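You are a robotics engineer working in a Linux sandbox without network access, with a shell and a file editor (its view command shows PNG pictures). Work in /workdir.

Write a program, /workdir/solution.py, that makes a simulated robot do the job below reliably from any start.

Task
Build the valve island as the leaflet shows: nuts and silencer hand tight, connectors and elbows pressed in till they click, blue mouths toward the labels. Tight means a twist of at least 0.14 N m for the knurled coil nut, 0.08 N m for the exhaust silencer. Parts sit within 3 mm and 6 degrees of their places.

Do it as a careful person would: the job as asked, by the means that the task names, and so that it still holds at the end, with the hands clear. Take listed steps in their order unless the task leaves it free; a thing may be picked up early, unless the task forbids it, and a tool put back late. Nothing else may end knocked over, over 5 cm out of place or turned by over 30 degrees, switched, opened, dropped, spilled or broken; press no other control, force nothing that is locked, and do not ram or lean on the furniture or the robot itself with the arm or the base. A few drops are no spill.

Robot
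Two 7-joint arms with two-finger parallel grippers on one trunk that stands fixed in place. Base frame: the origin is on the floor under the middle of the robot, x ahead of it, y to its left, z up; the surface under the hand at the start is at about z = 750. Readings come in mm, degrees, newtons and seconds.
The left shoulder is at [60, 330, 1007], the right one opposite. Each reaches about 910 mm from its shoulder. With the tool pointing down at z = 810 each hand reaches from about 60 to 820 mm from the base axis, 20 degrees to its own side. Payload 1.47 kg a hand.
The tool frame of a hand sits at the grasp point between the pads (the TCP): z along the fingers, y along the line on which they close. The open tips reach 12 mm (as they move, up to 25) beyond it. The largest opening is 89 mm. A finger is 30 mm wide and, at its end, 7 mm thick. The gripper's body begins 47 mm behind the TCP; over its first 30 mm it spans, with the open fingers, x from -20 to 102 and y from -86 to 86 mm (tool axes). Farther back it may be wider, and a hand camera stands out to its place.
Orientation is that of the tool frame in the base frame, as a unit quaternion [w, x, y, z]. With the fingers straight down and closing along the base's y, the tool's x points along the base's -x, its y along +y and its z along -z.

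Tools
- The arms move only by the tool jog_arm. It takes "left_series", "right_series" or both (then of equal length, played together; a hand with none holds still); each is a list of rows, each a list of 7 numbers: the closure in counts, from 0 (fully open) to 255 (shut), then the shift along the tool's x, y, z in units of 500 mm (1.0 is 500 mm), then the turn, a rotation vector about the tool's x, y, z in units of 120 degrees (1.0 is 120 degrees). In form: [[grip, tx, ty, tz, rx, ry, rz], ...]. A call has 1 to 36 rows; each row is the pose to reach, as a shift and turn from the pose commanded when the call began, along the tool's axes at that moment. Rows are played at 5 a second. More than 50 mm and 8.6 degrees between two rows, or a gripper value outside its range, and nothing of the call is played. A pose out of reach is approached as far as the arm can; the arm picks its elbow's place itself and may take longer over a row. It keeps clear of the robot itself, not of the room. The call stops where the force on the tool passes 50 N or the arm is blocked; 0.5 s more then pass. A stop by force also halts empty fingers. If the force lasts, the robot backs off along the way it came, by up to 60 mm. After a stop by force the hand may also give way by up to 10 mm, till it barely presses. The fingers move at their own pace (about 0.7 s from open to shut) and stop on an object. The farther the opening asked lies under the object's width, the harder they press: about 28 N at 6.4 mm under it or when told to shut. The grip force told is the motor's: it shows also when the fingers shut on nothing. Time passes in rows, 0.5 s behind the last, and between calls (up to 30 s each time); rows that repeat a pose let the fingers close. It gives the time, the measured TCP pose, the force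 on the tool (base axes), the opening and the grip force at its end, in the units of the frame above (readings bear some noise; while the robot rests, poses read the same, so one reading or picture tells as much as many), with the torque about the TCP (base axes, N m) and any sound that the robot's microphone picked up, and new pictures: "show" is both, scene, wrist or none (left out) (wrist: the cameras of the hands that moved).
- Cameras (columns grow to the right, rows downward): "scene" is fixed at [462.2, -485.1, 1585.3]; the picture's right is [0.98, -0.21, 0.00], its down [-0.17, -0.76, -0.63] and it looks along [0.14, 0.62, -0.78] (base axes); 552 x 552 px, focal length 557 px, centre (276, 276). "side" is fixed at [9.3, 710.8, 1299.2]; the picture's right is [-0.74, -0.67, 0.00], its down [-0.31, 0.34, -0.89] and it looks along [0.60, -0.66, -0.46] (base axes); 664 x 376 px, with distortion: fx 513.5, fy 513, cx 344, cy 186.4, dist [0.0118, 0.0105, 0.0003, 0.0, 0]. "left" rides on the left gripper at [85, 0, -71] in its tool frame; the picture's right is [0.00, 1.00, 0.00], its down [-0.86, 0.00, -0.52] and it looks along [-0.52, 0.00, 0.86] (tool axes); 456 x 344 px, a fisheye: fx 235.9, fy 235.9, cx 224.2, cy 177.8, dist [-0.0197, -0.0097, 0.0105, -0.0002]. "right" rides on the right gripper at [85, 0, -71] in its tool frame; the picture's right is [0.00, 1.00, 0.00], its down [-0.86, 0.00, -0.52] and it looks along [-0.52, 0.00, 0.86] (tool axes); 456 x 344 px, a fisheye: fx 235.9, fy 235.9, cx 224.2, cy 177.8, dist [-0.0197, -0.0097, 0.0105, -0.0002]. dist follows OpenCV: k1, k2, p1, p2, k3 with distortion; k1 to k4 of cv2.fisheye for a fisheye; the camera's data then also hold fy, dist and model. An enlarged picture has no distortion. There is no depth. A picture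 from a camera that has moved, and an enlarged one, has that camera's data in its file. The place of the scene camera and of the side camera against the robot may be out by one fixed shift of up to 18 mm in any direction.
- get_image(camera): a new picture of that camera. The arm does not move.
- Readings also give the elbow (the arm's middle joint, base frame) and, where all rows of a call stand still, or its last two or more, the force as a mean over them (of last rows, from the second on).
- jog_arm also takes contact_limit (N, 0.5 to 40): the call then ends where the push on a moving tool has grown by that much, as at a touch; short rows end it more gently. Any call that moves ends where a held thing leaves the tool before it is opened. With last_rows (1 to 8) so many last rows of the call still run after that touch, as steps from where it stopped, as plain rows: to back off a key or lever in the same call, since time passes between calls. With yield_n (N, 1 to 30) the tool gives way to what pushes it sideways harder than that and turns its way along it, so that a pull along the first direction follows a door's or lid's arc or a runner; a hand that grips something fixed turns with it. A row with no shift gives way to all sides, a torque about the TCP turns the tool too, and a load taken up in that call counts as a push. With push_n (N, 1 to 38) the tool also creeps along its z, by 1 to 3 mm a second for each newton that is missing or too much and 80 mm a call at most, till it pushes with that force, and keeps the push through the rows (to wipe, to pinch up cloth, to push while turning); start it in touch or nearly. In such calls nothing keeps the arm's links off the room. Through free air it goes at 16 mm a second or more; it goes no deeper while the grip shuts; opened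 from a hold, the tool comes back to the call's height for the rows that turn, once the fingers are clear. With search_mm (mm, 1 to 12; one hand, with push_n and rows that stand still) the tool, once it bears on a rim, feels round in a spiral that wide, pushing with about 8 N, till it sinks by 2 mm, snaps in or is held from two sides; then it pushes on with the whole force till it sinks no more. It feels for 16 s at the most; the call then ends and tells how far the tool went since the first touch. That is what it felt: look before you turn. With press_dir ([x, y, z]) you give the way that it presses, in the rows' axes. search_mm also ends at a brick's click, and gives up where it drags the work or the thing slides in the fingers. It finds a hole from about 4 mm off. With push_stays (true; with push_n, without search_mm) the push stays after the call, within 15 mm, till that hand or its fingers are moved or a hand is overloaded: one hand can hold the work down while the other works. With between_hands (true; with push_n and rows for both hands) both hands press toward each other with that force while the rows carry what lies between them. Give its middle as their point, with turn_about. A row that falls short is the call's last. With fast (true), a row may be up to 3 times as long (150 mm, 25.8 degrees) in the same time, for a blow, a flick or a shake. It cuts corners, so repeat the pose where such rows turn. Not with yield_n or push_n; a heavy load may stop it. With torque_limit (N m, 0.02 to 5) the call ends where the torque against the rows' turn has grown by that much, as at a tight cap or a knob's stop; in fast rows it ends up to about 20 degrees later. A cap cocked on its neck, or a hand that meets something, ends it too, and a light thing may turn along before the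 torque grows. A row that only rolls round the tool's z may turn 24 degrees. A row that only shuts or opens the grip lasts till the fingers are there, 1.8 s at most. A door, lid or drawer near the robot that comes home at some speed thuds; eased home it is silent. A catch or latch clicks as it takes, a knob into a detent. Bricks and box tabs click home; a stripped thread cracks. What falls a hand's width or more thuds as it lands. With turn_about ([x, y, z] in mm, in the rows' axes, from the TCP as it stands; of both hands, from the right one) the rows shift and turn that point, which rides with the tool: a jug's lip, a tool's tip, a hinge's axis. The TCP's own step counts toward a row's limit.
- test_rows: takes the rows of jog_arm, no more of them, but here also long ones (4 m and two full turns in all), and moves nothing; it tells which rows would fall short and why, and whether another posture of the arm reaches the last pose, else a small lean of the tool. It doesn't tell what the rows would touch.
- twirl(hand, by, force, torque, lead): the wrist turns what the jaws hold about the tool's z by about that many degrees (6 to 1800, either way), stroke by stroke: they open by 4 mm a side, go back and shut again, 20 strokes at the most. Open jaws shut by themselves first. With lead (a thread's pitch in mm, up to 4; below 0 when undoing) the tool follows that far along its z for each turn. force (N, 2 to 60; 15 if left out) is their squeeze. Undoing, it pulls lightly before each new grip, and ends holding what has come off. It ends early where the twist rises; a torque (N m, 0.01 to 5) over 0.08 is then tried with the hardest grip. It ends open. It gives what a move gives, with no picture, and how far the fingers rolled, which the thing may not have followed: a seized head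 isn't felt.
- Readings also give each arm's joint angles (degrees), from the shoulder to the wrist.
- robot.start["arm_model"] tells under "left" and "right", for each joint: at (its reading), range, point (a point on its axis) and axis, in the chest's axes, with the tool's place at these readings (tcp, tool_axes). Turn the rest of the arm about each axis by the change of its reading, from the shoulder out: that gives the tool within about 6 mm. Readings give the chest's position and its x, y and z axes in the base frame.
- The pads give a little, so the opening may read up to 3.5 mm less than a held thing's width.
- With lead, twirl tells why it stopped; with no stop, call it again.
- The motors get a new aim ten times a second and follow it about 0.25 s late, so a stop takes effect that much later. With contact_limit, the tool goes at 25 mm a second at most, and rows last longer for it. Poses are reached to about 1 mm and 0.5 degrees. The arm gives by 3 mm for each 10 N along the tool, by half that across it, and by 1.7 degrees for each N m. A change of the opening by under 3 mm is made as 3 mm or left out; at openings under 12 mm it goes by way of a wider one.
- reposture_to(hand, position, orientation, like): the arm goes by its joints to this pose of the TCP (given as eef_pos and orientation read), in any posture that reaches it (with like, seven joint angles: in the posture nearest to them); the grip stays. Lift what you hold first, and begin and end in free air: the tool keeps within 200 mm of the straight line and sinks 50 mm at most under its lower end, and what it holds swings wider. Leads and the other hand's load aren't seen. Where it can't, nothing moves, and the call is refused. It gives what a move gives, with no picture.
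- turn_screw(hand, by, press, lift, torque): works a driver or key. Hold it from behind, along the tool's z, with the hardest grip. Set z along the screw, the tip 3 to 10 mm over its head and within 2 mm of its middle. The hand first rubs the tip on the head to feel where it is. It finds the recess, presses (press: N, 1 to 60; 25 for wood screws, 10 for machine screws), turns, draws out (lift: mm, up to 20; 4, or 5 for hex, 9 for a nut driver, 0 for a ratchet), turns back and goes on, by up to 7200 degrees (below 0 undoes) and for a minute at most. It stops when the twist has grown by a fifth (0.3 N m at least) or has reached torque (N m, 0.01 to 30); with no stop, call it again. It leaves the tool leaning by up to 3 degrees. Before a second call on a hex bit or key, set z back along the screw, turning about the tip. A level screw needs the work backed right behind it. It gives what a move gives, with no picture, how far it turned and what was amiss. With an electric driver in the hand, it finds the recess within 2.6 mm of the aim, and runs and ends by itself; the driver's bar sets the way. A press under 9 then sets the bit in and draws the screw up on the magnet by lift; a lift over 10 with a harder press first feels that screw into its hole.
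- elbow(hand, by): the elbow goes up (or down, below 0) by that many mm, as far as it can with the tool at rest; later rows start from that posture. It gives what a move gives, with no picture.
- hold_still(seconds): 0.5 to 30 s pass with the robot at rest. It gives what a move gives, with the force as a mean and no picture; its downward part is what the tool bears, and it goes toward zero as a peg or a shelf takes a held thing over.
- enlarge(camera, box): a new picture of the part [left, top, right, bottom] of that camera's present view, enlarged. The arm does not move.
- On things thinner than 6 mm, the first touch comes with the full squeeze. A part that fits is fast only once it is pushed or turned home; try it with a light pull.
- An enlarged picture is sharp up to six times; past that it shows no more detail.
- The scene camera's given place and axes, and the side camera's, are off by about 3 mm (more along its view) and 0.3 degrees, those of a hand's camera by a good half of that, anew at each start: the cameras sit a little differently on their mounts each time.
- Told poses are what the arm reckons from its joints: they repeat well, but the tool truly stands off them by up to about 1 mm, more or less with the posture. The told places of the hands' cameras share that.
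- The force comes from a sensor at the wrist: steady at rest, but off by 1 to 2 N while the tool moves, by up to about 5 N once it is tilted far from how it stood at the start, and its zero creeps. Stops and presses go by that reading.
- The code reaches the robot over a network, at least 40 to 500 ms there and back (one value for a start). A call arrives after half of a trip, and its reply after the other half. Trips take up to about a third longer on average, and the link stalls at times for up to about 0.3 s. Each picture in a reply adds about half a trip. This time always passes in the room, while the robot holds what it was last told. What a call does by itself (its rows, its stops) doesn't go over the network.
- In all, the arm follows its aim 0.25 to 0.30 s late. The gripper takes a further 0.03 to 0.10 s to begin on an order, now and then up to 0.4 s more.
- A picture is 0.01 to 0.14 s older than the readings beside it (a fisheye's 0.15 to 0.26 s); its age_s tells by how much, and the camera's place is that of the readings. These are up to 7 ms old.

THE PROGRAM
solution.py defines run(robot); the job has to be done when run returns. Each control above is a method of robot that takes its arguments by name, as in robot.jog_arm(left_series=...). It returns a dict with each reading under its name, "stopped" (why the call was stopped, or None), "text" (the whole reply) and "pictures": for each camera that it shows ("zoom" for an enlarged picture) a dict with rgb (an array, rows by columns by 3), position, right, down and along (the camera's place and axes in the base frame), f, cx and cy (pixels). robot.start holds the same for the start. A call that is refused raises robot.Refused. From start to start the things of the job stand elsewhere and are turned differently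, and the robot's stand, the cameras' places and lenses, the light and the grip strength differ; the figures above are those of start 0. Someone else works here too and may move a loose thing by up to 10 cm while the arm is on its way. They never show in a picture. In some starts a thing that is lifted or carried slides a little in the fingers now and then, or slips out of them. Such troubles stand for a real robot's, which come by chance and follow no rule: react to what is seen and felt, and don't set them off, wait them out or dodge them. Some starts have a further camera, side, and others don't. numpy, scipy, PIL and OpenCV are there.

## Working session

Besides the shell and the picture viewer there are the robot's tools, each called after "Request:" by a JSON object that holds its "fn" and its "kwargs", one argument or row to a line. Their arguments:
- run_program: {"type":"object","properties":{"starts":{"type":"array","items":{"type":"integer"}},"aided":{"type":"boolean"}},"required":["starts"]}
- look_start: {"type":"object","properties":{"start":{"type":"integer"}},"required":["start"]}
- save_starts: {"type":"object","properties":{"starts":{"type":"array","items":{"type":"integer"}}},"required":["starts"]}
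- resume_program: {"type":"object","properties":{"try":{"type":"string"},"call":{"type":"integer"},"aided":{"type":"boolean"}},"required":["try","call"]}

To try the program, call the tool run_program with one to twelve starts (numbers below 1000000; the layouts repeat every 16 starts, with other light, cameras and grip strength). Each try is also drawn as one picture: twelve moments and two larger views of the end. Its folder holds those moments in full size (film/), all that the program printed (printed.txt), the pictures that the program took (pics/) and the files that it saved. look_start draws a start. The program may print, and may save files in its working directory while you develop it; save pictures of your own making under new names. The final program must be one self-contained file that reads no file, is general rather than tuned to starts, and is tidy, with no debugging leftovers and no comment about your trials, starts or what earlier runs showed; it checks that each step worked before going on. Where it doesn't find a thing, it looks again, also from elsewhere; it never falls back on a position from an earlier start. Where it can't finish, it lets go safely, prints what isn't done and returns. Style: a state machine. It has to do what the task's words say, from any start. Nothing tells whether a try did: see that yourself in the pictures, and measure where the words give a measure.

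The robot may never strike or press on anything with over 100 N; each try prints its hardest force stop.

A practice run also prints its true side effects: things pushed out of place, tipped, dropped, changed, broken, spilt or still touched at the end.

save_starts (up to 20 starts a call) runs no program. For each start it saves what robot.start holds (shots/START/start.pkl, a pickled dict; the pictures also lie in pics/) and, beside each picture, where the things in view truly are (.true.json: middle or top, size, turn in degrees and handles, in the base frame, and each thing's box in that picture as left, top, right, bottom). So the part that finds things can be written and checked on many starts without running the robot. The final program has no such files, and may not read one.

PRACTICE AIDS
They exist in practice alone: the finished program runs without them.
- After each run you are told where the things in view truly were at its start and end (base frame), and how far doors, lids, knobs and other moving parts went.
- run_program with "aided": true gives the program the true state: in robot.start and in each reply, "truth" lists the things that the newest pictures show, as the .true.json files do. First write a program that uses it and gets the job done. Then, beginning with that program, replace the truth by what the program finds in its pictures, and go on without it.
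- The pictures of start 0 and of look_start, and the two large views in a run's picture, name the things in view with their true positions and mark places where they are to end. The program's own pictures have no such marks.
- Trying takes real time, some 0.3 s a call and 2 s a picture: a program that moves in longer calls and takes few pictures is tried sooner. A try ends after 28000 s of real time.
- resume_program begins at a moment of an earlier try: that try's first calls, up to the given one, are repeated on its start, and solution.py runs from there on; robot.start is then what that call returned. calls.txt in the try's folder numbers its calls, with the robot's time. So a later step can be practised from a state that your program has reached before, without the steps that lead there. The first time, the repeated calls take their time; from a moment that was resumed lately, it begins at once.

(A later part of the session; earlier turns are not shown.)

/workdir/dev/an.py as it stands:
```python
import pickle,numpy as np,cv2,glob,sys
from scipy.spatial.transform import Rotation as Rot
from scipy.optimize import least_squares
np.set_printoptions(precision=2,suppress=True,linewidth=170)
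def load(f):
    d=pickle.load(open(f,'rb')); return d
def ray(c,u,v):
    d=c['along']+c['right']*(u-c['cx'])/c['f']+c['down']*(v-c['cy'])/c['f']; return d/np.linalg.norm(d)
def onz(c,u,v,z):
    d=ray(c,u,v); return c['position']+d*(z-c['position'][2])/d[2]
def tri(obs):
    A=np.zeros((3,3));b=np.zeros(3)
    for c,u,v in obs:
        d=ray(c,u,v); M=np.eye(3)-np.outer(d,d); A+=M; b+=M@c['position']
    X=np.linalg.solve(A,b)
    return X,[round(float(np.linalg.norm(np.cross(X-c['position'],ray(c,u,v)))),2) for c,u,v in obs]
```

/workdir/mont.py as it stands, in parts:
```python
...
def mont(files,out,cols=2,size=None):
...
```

View /workdir/tmp/a.png

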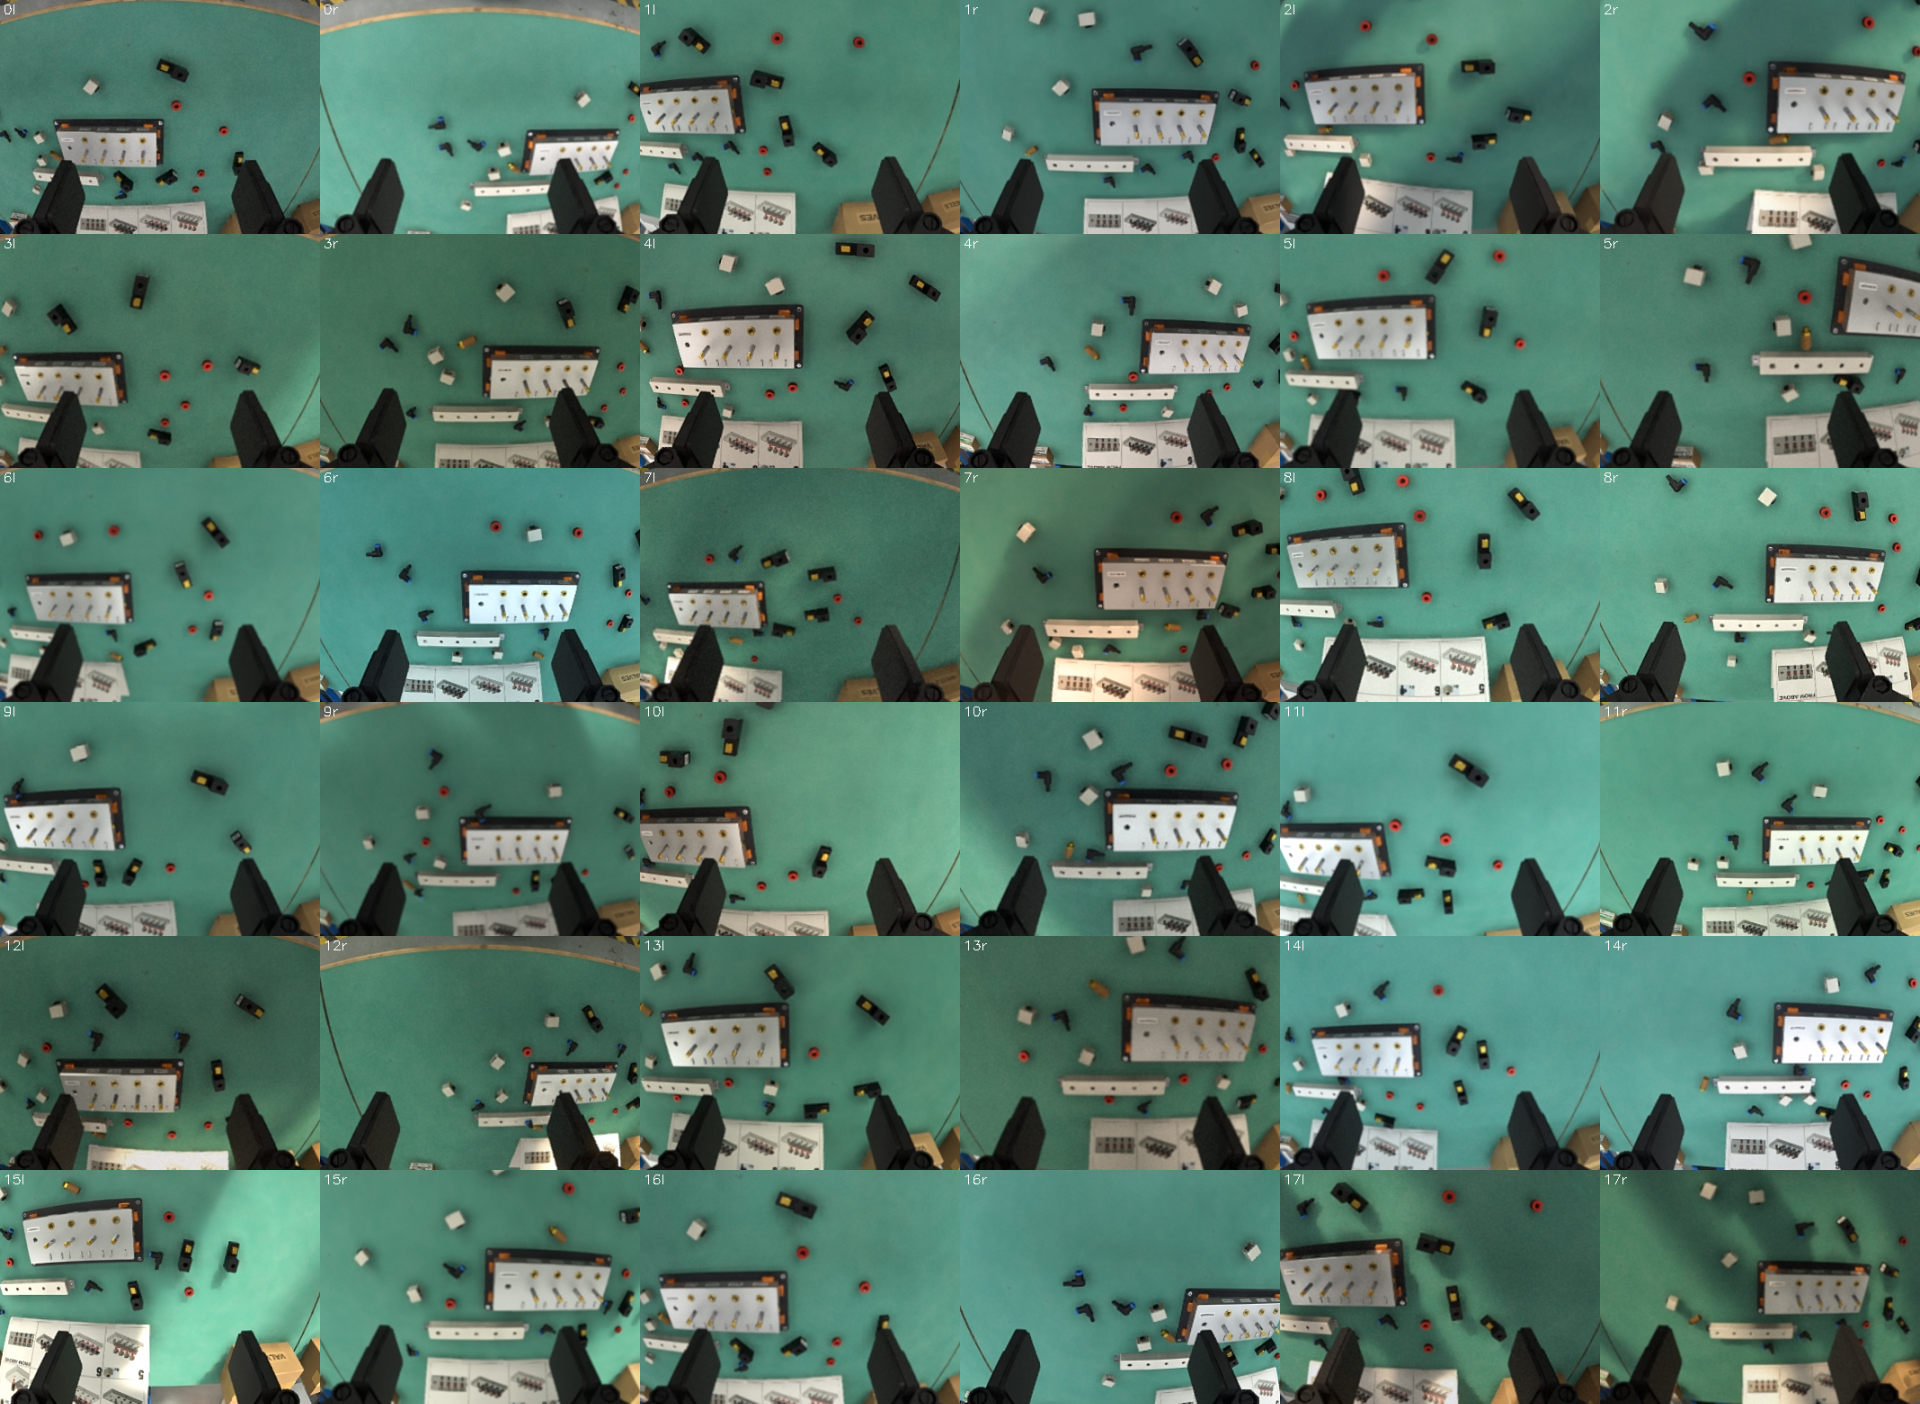

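View /workdir/tmp/b.png

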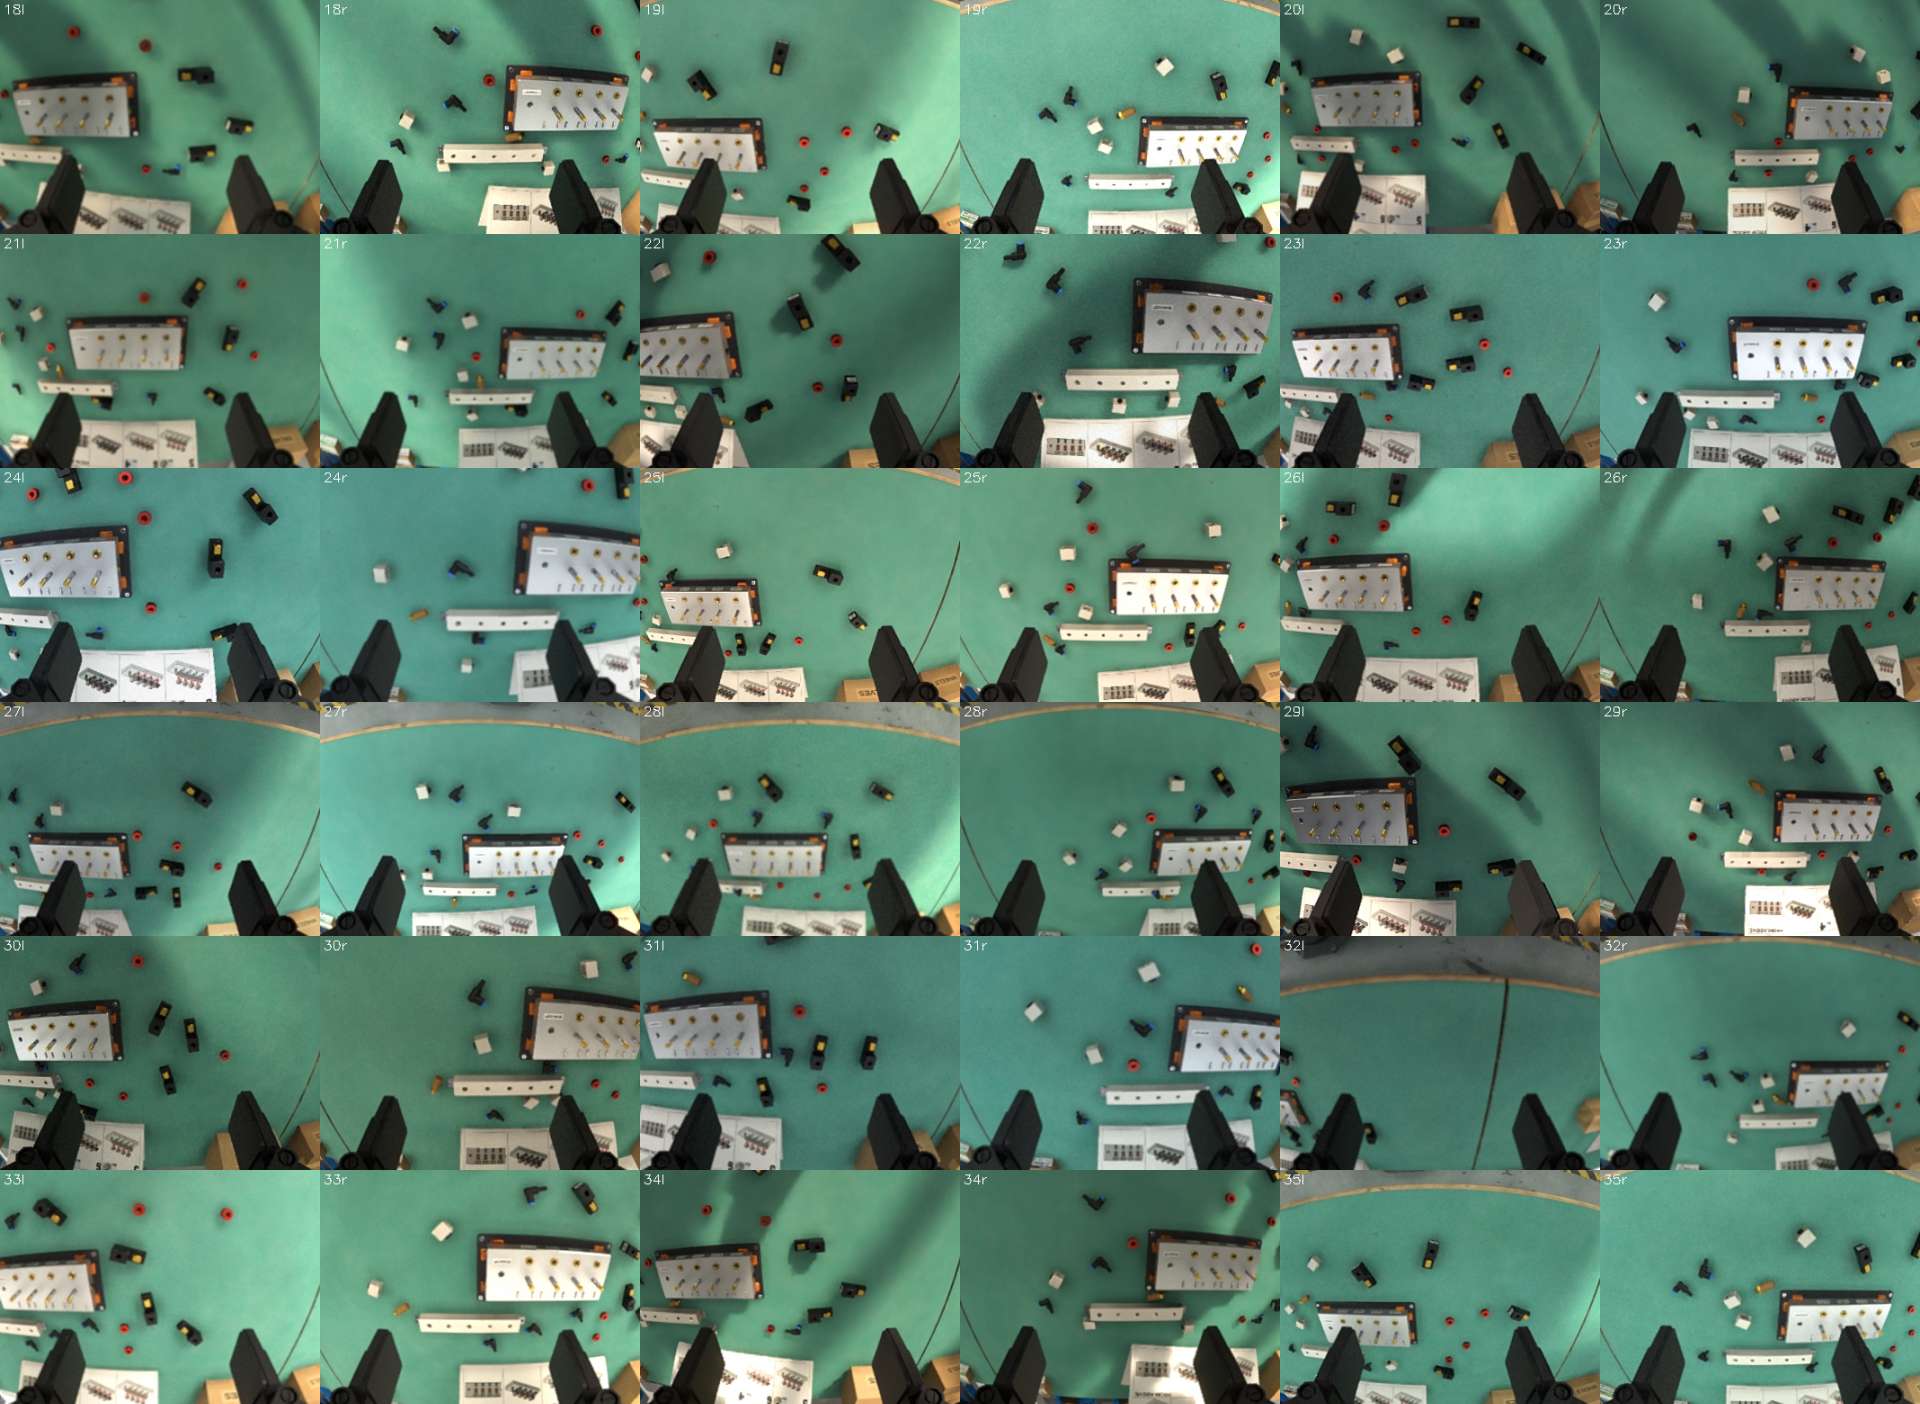

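```bash
cd /workdir; cat > dev/met.py <<'EOF'
"""metrology helpers (development only)"""
import sys; sys.path.insert(0,'/workdir/dev')
from an import *
from scipy.spatial import ConvexHull
from scipy.ndimage import map_coordinates
def boxv(x0,x1,y0,y1,z0,z1,b=0):
    if not b: return np.array([[x,y,z] for x in(x0,x1) for y in(y0,y1) for z in(z0,z1)],float)
    out=[]
    for k in range(3):
        lo=np.array([x0,y0,z0],float)+b; hi=np.array([x1,y1,z1],float)-b; lo[k]-=b; hi[k]+=b
        out+=[[x,y,z] for x in(lo[0],hi[0]) for y in(lo[1],hi[1]) for z in(lo[2],hi[2])]
    return np.array(out)
def rod(prof,at=(0,0,0),axis=2,n=48,ph=0):
    a=np.arange(n)*2*np.pi/n+ph
    V=np.concatenate([np.c_[r*np.cos(a),r*np.sin(a),np.full(n,h)] for r,h in prof])
    return np.roll(V,axis+1,1)+at
def T(x=0,y=0,z=0,yaw=0,R=None):
    M=np.eye(4); M[:3,3]=x,y,z; M[:3,:3]=Rot.from_euler('z',yaw,degrees=True).as_matrix()@(np.eye(3) if R is None else R); return M
def ap(M,V): return V@M[:3,:3].T+M[:3,3]
def vec2T(v):
    M=np.eye(4); M[:3,3]=v[:3]; M[:3,:3]=Rot.from_rotvec(v[3:],degrees=True).as_matrix(); return M
def camT(c):
    M=np.eye(4); R=np.c_[c['right'],c['down'],c['along']]; u,_,vt=np.linalg.svd(R); M[:3,:3]=u@vt; M[:3,3]=c['position']; return M
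def prj(c,M,V):
    q=(V-M[:3,3])@M[:3,:3]; return q[:,:2]/q[:,2:]*c['f']+[c['cx'],c['cy']]
def first(c,M,solids,uv):
    d=np.c_[(uv-[c['cx'],c['cy']])/c['f'],np.ones(len(uv))]@M[:3,:3].T; o=M[:3,3]
    best=np.full(len(uv),np.inf); idx=np.full(len(uv),-1)
    for k,(V,col) in enumerate(solids):
        E=ConvexHull(V,qhull_options='QJ').equations; nd=d@E[:,:3].T; t=-(E[:,:3]@o+E[:,3])/np.where(abs(nd)<1e-12,1e-12,nd)
        t0=np.where(nd<0,t,-np.inf).max(1); t1=np.where(nd>0,t,np.inf).min(1)
        h=(t0<t1)&(t0<best); best[h]=t0[h]; idx[h]=k
    return idx
def samples(c,M,solids,step=5):
    """(solid, vertex a, vertex b, fraction, normal)"""
    out=[]
    H,W=c['rgb'].shape[:2]
    for k,(V,col) in enumerate(solids):
        uv=prj(c,M,V); h=cv2.convexHull(uv.astype(np.float32),returnPoints=False)[:,0]; h2=np.roll(h,-1)
        L=np.linalg.norm(uv[h2]-uv[h],axis=1); cum=np.r_[0,np.cumsum(L)]; s=np.arange(step/2,cum[-1],step)
        e=np.searchsorted(cum,s)-1; f=(s-cum[e])/L[e]; a,b=h[e],h2[e]
        t=(uv[b]-uv[a])/L[e,None]; n=np.c_[t[:,1],-t[:,0]]
        p=prj(c,M,V[a]*(1-f[:,None])+V[b]*f[:,None]); n*=np.sign(((p-uv[h].mean(0))*n).sum(1))[:,None]
        i=first(c,M,solids,p-n*1.0); o=first(c,M,solids,p+n*1.5); o2=first(c,M,solids,p+n*5)
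        cols=np.array([s_[1] for s_ in solids]+['table'])
        ok=(i==k)&(cols[o]!=col)&(cols[o2]==cols[o])&(p>8).all(1)&(p<[W-8,H-8]).all(1)&(cols[o]!='x')&(col!='x')
        out+=[(k,a[j],b[j],f[j],n[j],p[j]) for j in np.flatnonzero(ok)]
    return out
def edge(c,p,n,rng):
    im=c.setdefault('sm',cv2.GaussianBlur(c['rgb'].astype(np.float32),(0,0),.8))
    s=np.arange(-rng-1,rng+1.01,.5); t=np.c_[-n[:,1],n[:,0]]
    prof=0
    for o in(-1.5,0,1.5):
        q=(p[:,None]+n[:,None]*s[None,:,None]+t[:,None]*o-PIX).astype(np.float32)
        prof=prof+cv2.remap(im,q[...,0],q[...,1],cv2.INTER_LINEAR,borderMode=cv2.BORDER_REPLICATE)/3
    g=np.linalg.norm(prof[:,2:]-prof[:,:-2],axis=2); s=s[1:-1]
    j=np.argmax((g*np.exp(-.5*(s/rng)**2))[:,1:-1],1)+1; r=np.arange(len(j))
    for _ in range(3):
        j=np.clip(j+(g[r,j+1]>g[r,j])-(g[r,j-1]>g[r,j]).astype(int),1,len(s)-2)
    a,b,d=g[r,j-1],g[r,j],g[r,j+1]
    return s[j]+.5*np.clip(.5*(a-d)/np.minimum(a-2*b+d,-1e-6),-1,1),b
PIX=0.5
def fit(views,scene,par,free,rngs=(14,8,5,3,3),prior={},show=None,quiet=False):
    """views: list of pics; scene(par,i)->(camT, solids)"""
    par=dict(par)
    for rng in rngs:
        S=[]
        for i,c in enumerate(views):
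            M,sol=scene(par,i); s=samples(c,M,sol)
            p=np.array([q[5] for q in s]); n=np.array([q[4] for q in s]); d,w=edge(c,p,n,rng)
            off=np.r_[0,np.cumsum([len(v[0]) for v in sol])]; k=np.array([q[0] for q in s])
            S.append((off[k]+np.array([q[1] for q in s]),off[k]+np.array([q[2] for q in s]),np.array([q[3] for q in s])[:,None],n,p+n*d[:,None],np.minimum(w/8,1)))
        def res(x):
            pp={**par,**dict(zip(free,x))}; out=[]
            for i,(c,(a,b,f,n,q,w)) in enumerate(zip(views,S)):
                M,sol=scene(pp,i); V=np.concatenate([v[0] for v in sol])
                out.append(((prj(c,M,V[a]*(1-f)+V[b]*f)-q)*n).sum(1)*w)
            out.append(np.array([(pp[k]-m)/s for k,(m,s) in prior.items()]))
            return np.concatenate(out)
        r=least_squares(res,[par[k] for k in free],loss='cauchy',f_scale=max(.7,rng/5),max_nfev=12,diff_step=None)
        par.update(zip(free,r.x))
    if not quiet: print('median |res| px',np.median(abs(r.fun)).round(2),'n',len(r.fun)); print({k:round(float(par[k]),2) for k in free})
    if show:
        sys.path.insert(0,'/workdir'); from mont import mont
        ims=[]
        for i,c in enumerate(views):
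            im=c['rgb'][...,::-1].copy(); M,sol=scene(par,i)
            for q in samples(c,M,sol,3): cv2.circle(im,tuple(((q[5]-PIX)*16).round().astype(int)),8,(255,0,255),-1,cv2.LINE_AA,4)
            ims.append(im)
        mont(ims,show,4 if len(ims)>6 else 3)
    return par
EOF
cat > dev/m1.py <<'EOF'
from met import *
P=lambda n,r='004':load(f'/workdir/runs/{r}_start6/{n}.pkl')
D=[P(f'man{k}_{y}') for k in 'AB' for y in (0,90,180,270)]+[P('manA_top','005'),P('manB_top','005')]
V=[d['pic'] for d in D]
par=dict(x=562.8,y=161.4,z=780,yaw=-90,pitch=45,ry=-32.5,rr=7.3,rh=2.5,sh=39.5,sr=4,st=30,ex=181.4,ey=-7,er=5,x0=-30,x1=207,y0=-50,y1=50,**{f'c{k}':0 for k in range(6)})
for i in range(len(V)):
    for k in range(6): par[f'v{i}_{k}']=0
def scene(p,i):
    M=camT(V[i])@vec2T([p[f'c{k}']+p[f'v{i}_{k}'] for k in range(6)]); B=T(p['x'],p['y'],p['z'],p['yaw'])
    S=[(boxv(p['x0'],p['x1'],p['y0'],p['y1'],-.3,0),'alu'),(rod([(p['er'],0),(p['er'],.01)],(p['ex'],p['ey'],0),n=24),'hole')]
    for k in range(4):
        S+=[(rod([(p['rr'],0),(p['rr'],p['rh']-.3),(p['rr']-.3,p['rh'])],(k*p['pitch'],p['ry'],0),n=24),'brass'),(rod([(p['sr'],p['st']),(p['sr'],p['sh']-.8),(p['sr']-.8,p['sh'])],(k*p['pitch'],0,0),n=24),'brass'),(rod([(4.3,0),(4.3,p['st'])],(k*p['pitch'],0,0),n=12),'x')]
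    return M,[(ap(B,v),c) for v,c in S]
free=[k for k in par if k[0]!='v']
par=fit(V,scene,par,free,rngs=(8,5,3),prior={'c2':(0,.5)})
prior={k:(0,.15 if int(k[-1])<3 else .03) for k in par if k[0]=='v'}
par=fit(V,scene,par,list(par),rngs=(3,3),prior=prior,show='/workdir/tmp/a.png')
EOF
cd dev; time python3 m1.py
```

```text
median |res| px 0.37 n 3413
{'x': 562.71, 'y': 161.17, 'z': 762.08, 'yaw': -90.11, 'pitch': 45.0, 'ry': -31.76, 'rr': 7.52, 'rh': 3.19, 'sh': 39.07, 'sr': 4.07, 'st': 22.48, 'ex': 180.69, 'ey': -5.91, 'er': 5.76, 'x0': -29.88, 'x1': 205.31, 'y0': -51.48, 'y1': 47.89, 'c0': 0.18, 'c1': -9.19, 'c2': 17.72, 'c3': 0.07, 'c4': 0.07, 'c5': -0.51}
median |res| px 0.22 n 3573
{'x': 562.63, 'y': 161.41, 'z': 764.38, 'yaw': -90.07, 'pitch': 45.09, 'ry': -31.95, 'rr': 7.49, 'rh': 3.39, 'sh': 39.26, 'sr': 4.16, 'st': 18.44, 'ex': 181.28, 'ey': -5.9, 'er': 5.8, 'x0': -29.97, 'x1': 206.17, 'y0': -51.87, 'y1': 48.18, 'c0': -0.17, 'c1': -7.83, 'c2': 14.18, 'c3': 0.11, 'c4': 0.17, 'c5': -0.51, 'v0_0': -0.05, 'v0_1': -0.02, 'v0_2': 0.43, 'v0_3': 0.08, 'v0_4': 0.0, 'v0_5': -0.0, 'v1_0': 0.03, 'v1_1': 0.03, 'v1_2': -0.03, 'v1_3': 0.05, 'v1_4': 0.0, 'v1_5': 0.0, 'v2_0': 0.03, 'v2_1': 0.06, 'v2_2': -0.03, 'v2_3': -0.01, 'v2_4': 0.01, 'v2_5': 0.02, 'v3_0': 0.0, 'v3_1': -0.08, 'v3_2': 0.51, 'v3_3': 0.01, 'v3_4': -0.0, 'v3_5': -0.02, 'v4_0': 0.01, 'v4_1': -0.03, 'v4_2': 0.64, 'v4_3': -0.0, 'v4_4': -0.01, 'v4_5': 0.01, 'v5_0': -0.04, 'v5_1': -0.02, 'v5_2': -0.24, 'v5_3': 0.0, 'v5_4': -0.03, 'v5_5': 0.01, 'v6_0': -0.04, 'v6_1': 0.0, 'v6_2': -0.05, 'v6_3': -0.0, 'v6_4': 0.0, 'v6_5': 0.0, 'v7_0': -0.01, 'v7_1': 0.03, 'v7_2': 0.16, 'v7_3': -0.03, 'v7_4': -0.01, 'v7_5': -0.03, 'v8_0': 0.43, 'v8_1': 0.04, 'v8_2': -0.0, 'v8_3': 0.19, 'v8_4': 0.01, 'v8_5': -0.0, 'v9_0': 0.21, 'v9_1':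 -0.03, 'v9_2': 0.03, 'v9_3': 0.19, 'v9_4': 0.0, 'v9_5': -0.01}
real	0m23.816s
user	0m28.104s
sys	0m0.263s
```

View /workdir/tmp/a.png

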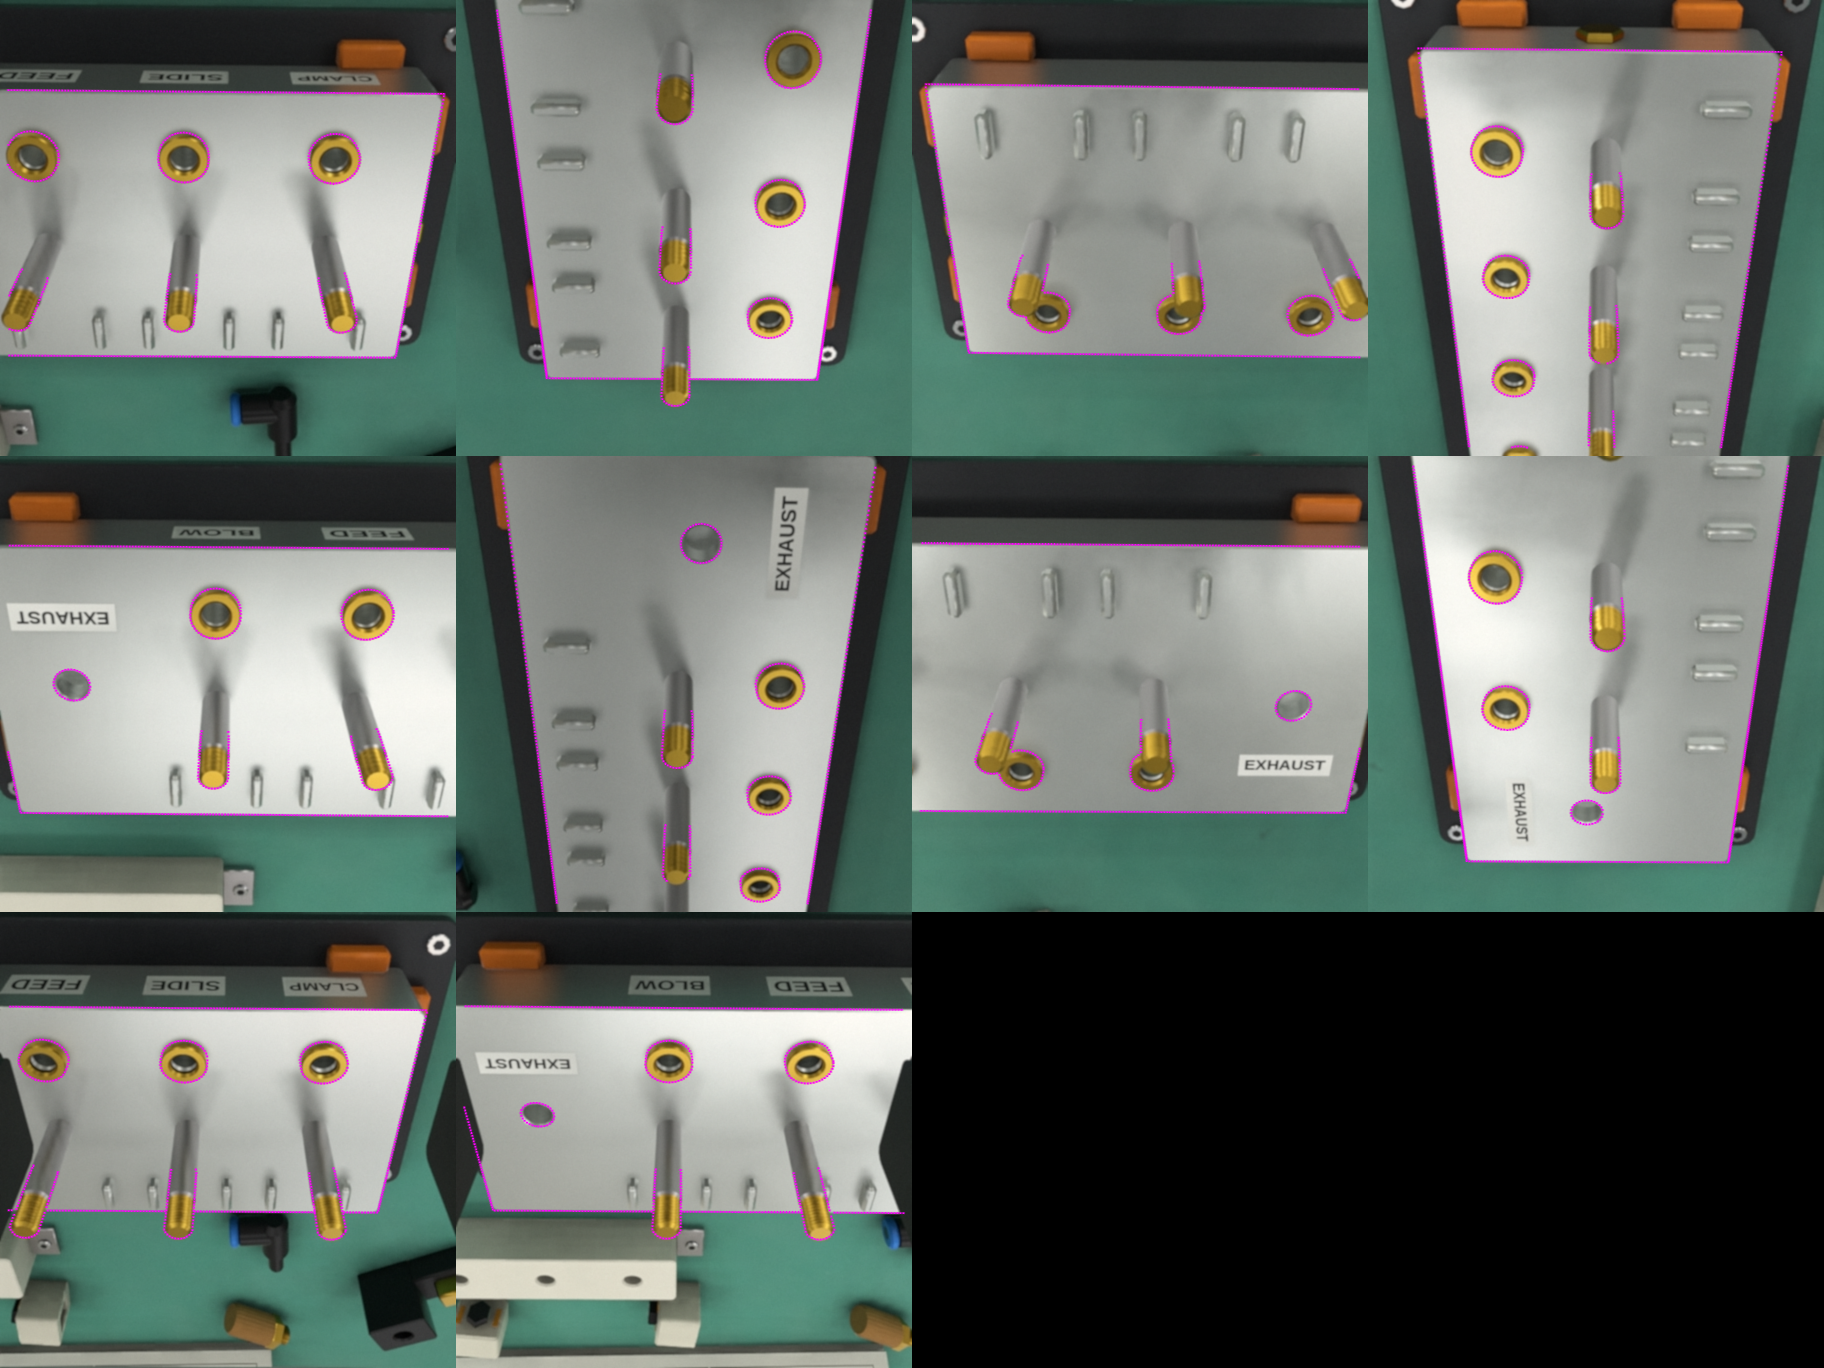

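```bash
cd /workdir/dev; cat > m2.py <<'EOF'
from met import *
P=lambda n,r='004':load(f'/workdir/runs/{r}_start6/{n}.pkl')['pic']
def views(k): return [P(f'{k}_{y}') for y in (0,90,180,270)]+[P(f'{k}_top','005')]
def run(V,par,model,name,R=None,fix=(),rngs=(20,14,8,5,3)):
    par={**par,**{f'v{i}_{k}':0 for i in range(len(V)) for k in range(3)}}
    def scene(p,i):
        M=camT(V[i])@vec2T([-.1+p[f'v{i}_0'],.5+p[f'v{i}_1'],p[f'v{i}_2'],.1,.15,-.5]); B=T(p['x'],p['y'],p['z'],p['yaw'],R)
        return M,[(ap(B,v),c) for v,c in model(p)]
    prior={k:(0,.1) for k in par if k[0]=='v'}
    par=fit(V,scene,par,[k for k in('x','y','z','yaw') if k not in fix]+list(prior),rngs=rngs[:3],prior=prior,quiet=True)
    return fit(V,scene,par,[k for k in par if k not in fix],rngs=rngs[1:],prior=prior,show=f'/workdir/tmp/{name}.png')
def coil(p):
    return [(boxv(-p['w'],p['w'],p['y0'],p['y1'],0,p['h'],.8),'k'),(boxv(-p['w'],p['w'],p['y1'],p['y2'],0,p['h2'],.8),'k'),(boxv(-p['pw'],p['pw'],p['p0'],p['p1'],p['h2'],p['ph'],.6),'y'),(rod([(p['r'],p['h']),(p['r'],p['h']+.01)],n=24),'hole'),
    (boxv(-p['lw'],p['lw'],p['y0']-.05,p['y0'],p['l0'],p['l1']),'w')]
w=sys.argv[1:]
if 'coil' in w: run(views('coil'),dict(x=497-15*np.sin(np.radians(67)),y=321-15*np.cos(np.radians(67)),z=750,yaw=-67,w=11,y0=-15,y1=15,y2=45,h=30,h2=11,pw=5,p0=24,p1=38,ph=21,r=5,lw=9,l0=9,l1=22),coil,'coil')
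def nut(p): return [(rod([(p['r'],0),(p['r'],p['h']-.5),(p['r']-.5,p['h'])]),'r'),(rod([(p['r2'],p['h']),(p['r2'],p['h']+.01)],n=24),'hole')]
if 'nut' in w: run(views('nut'),dict(x=399,y=180,z=750,yaw=0,r=10.5,h=13,r2=5),nut,'nut',fix=('yaw',))
Rl=Rot.from_euler('y',90,degrees=True).as_matrix()
def conn(p): return [(boxv(-p['w'],p['w'],-p['l'],p['l'],0,p['h'],1.2),'w'),(rod([(p['r'],p['h']),(p['r'],p['h2'])],n=6,ph=np.radians(p['ph'])),'k')]
if 'conn' in w: run(views('conn'),dict(x=405+13,y=82-2.5,z=761,yaw=168,w=11,l=13.5,h=23,r=6,h2=27,ph=0),conn,'conn',R=Rl)
def elbow(p): return [(rod([(p['rs']-.8,0),(p['rs'],.8),(p['rs'],p['hs'])]),'k'),(rod([(p['rb'],p['hs']),(p['rb'],p['h']-2.5),(p['rt'],p['h'])]),'k'),
  (rod([(p['ra'],p['b1']),(p['ra'],0)],(0,0,p['ha']),axis=1),'k'),(rod([(p['rc']-.8,p['b0']),(p['rc'],p['b0']+1),(p['rc'],p['b1']-1),(p['rc']-.8,p['b1'])],(0,0,p['ha']),axis=1),'b')]
if 'elbow' in w: run(views('elbow'),dict(x=694,y=156,z=757,yaw=4,rs=4,hs=16,rb=6.5,h=40,rt=4.5,ra=6.5,ha=31,b0=-22.5,b1=-18.5,rc=7),elbow,'elbow',R=Rl.T)
def sil(p): return [(rod([(p['rs']-.8,0),(p['rs'],.8),(p['rs'],p['hs'])]),'t'),(rod([(p['rh'],p['hs']),(p['rh'],p['hh'])],n=6,ph=np.radians(p['ph'])),'t'),(rod([(p['rb'],p['hh']),(p['rb'],p['h']-2),(p['rt'],p['h'])]),'t')]
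if 'sil' in w: run([P(f'sil_{y}','005') for y in (0,90,160)],dict(x=764.3,y=165,z=758,yaw=58,rs=5,hs=7,rh=9,hh=12,rb=8,h=39,rt=6.5,ph=30),sil,'sil',R=Rl.T)
EOF
for k in coil nut conn elbow sil; do echo $k; python3 m2.py $k | sed "s/, 'v0_0.*//"; done; cd ..; python3 - <<'EOF'
import cv2,numpy as np
ims=[cv2.imread(f'tmp/{k}.png') for k in ('coil','nut','conn','elbow','sil')]
rows=[]
for im in ims:
    t=[im[r*456:(r+1)*456,c*456:(c+1)*456] for r in range(im.shape[0]//456) for c in range(3)][:5]
    t+=[np.zeros_like(t[0])]*(5-len(t)); rows.append(np.hstack(t))
cv2.imwrite('tmp/a.png',cv2.resize(np.vstack(rows),None,fx=.8,fy=.8,interpolation=cv2.INTER_AREA))
EOF
```

```text
coil
median |res| px 0.34 n 1306
{'x': 484.21, 'y': 315.47, 'z': 749.27, 'yaw': -67.43, 'w': 10.87, 'y0': -14.64, 'y1': 14.95, 'y2': 44.99, 'h': 30.92, 'h2': 12.46, 'pw': 4.51, 'p0': 24.65, 'p1': 37.65, 'ph': 21.43, 'r': 5.53, 'lw': 8.48, 'l0': 8.81, 'l1': 21.11
nut
median |res| px 0.4 n 728
{'x': 399.93, 'y': 180.51, 'z': 751.96, 'r': 10.52, 'h': 11.47, 'r2': 5.36
conn
median |res| px 0.27 n 922
{'x': 419.51, 'y': 84.17, 'z': 761.31, 'yaw': 194.19, 'w': 11.14, 'l': 13.39, 'h': 22.33, 'r': 6.39, 'h2': 26.98, 'ph': 0.78
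elbow
median |res| px 0.29 n 916
{'x': 693.6, 'y': 156.08, 'z': 756.06, 'yaw': 4.31, 'rs': 3.86, 'hs': 16.43, 'rb': 6.82, 'h': 40.09, 'rt': 4.39, 'ra': 6.56, 'ha': 32.11, 'b0': -22.07, 'b1': -17.94, 'rc': 7.12
sil
median |res| px 0.1 n 423
{'x': 764.53, 'y': 165.5, 'z': 756.86, 'yaw': 59.09, 'rs': 4.79, 'hs': 7.31, 'rh': 8.64, 'hh': 12.82, 'rb': 8.06, 'h': 39.01, 'rt': 6.98, 'ph': 30.06
```

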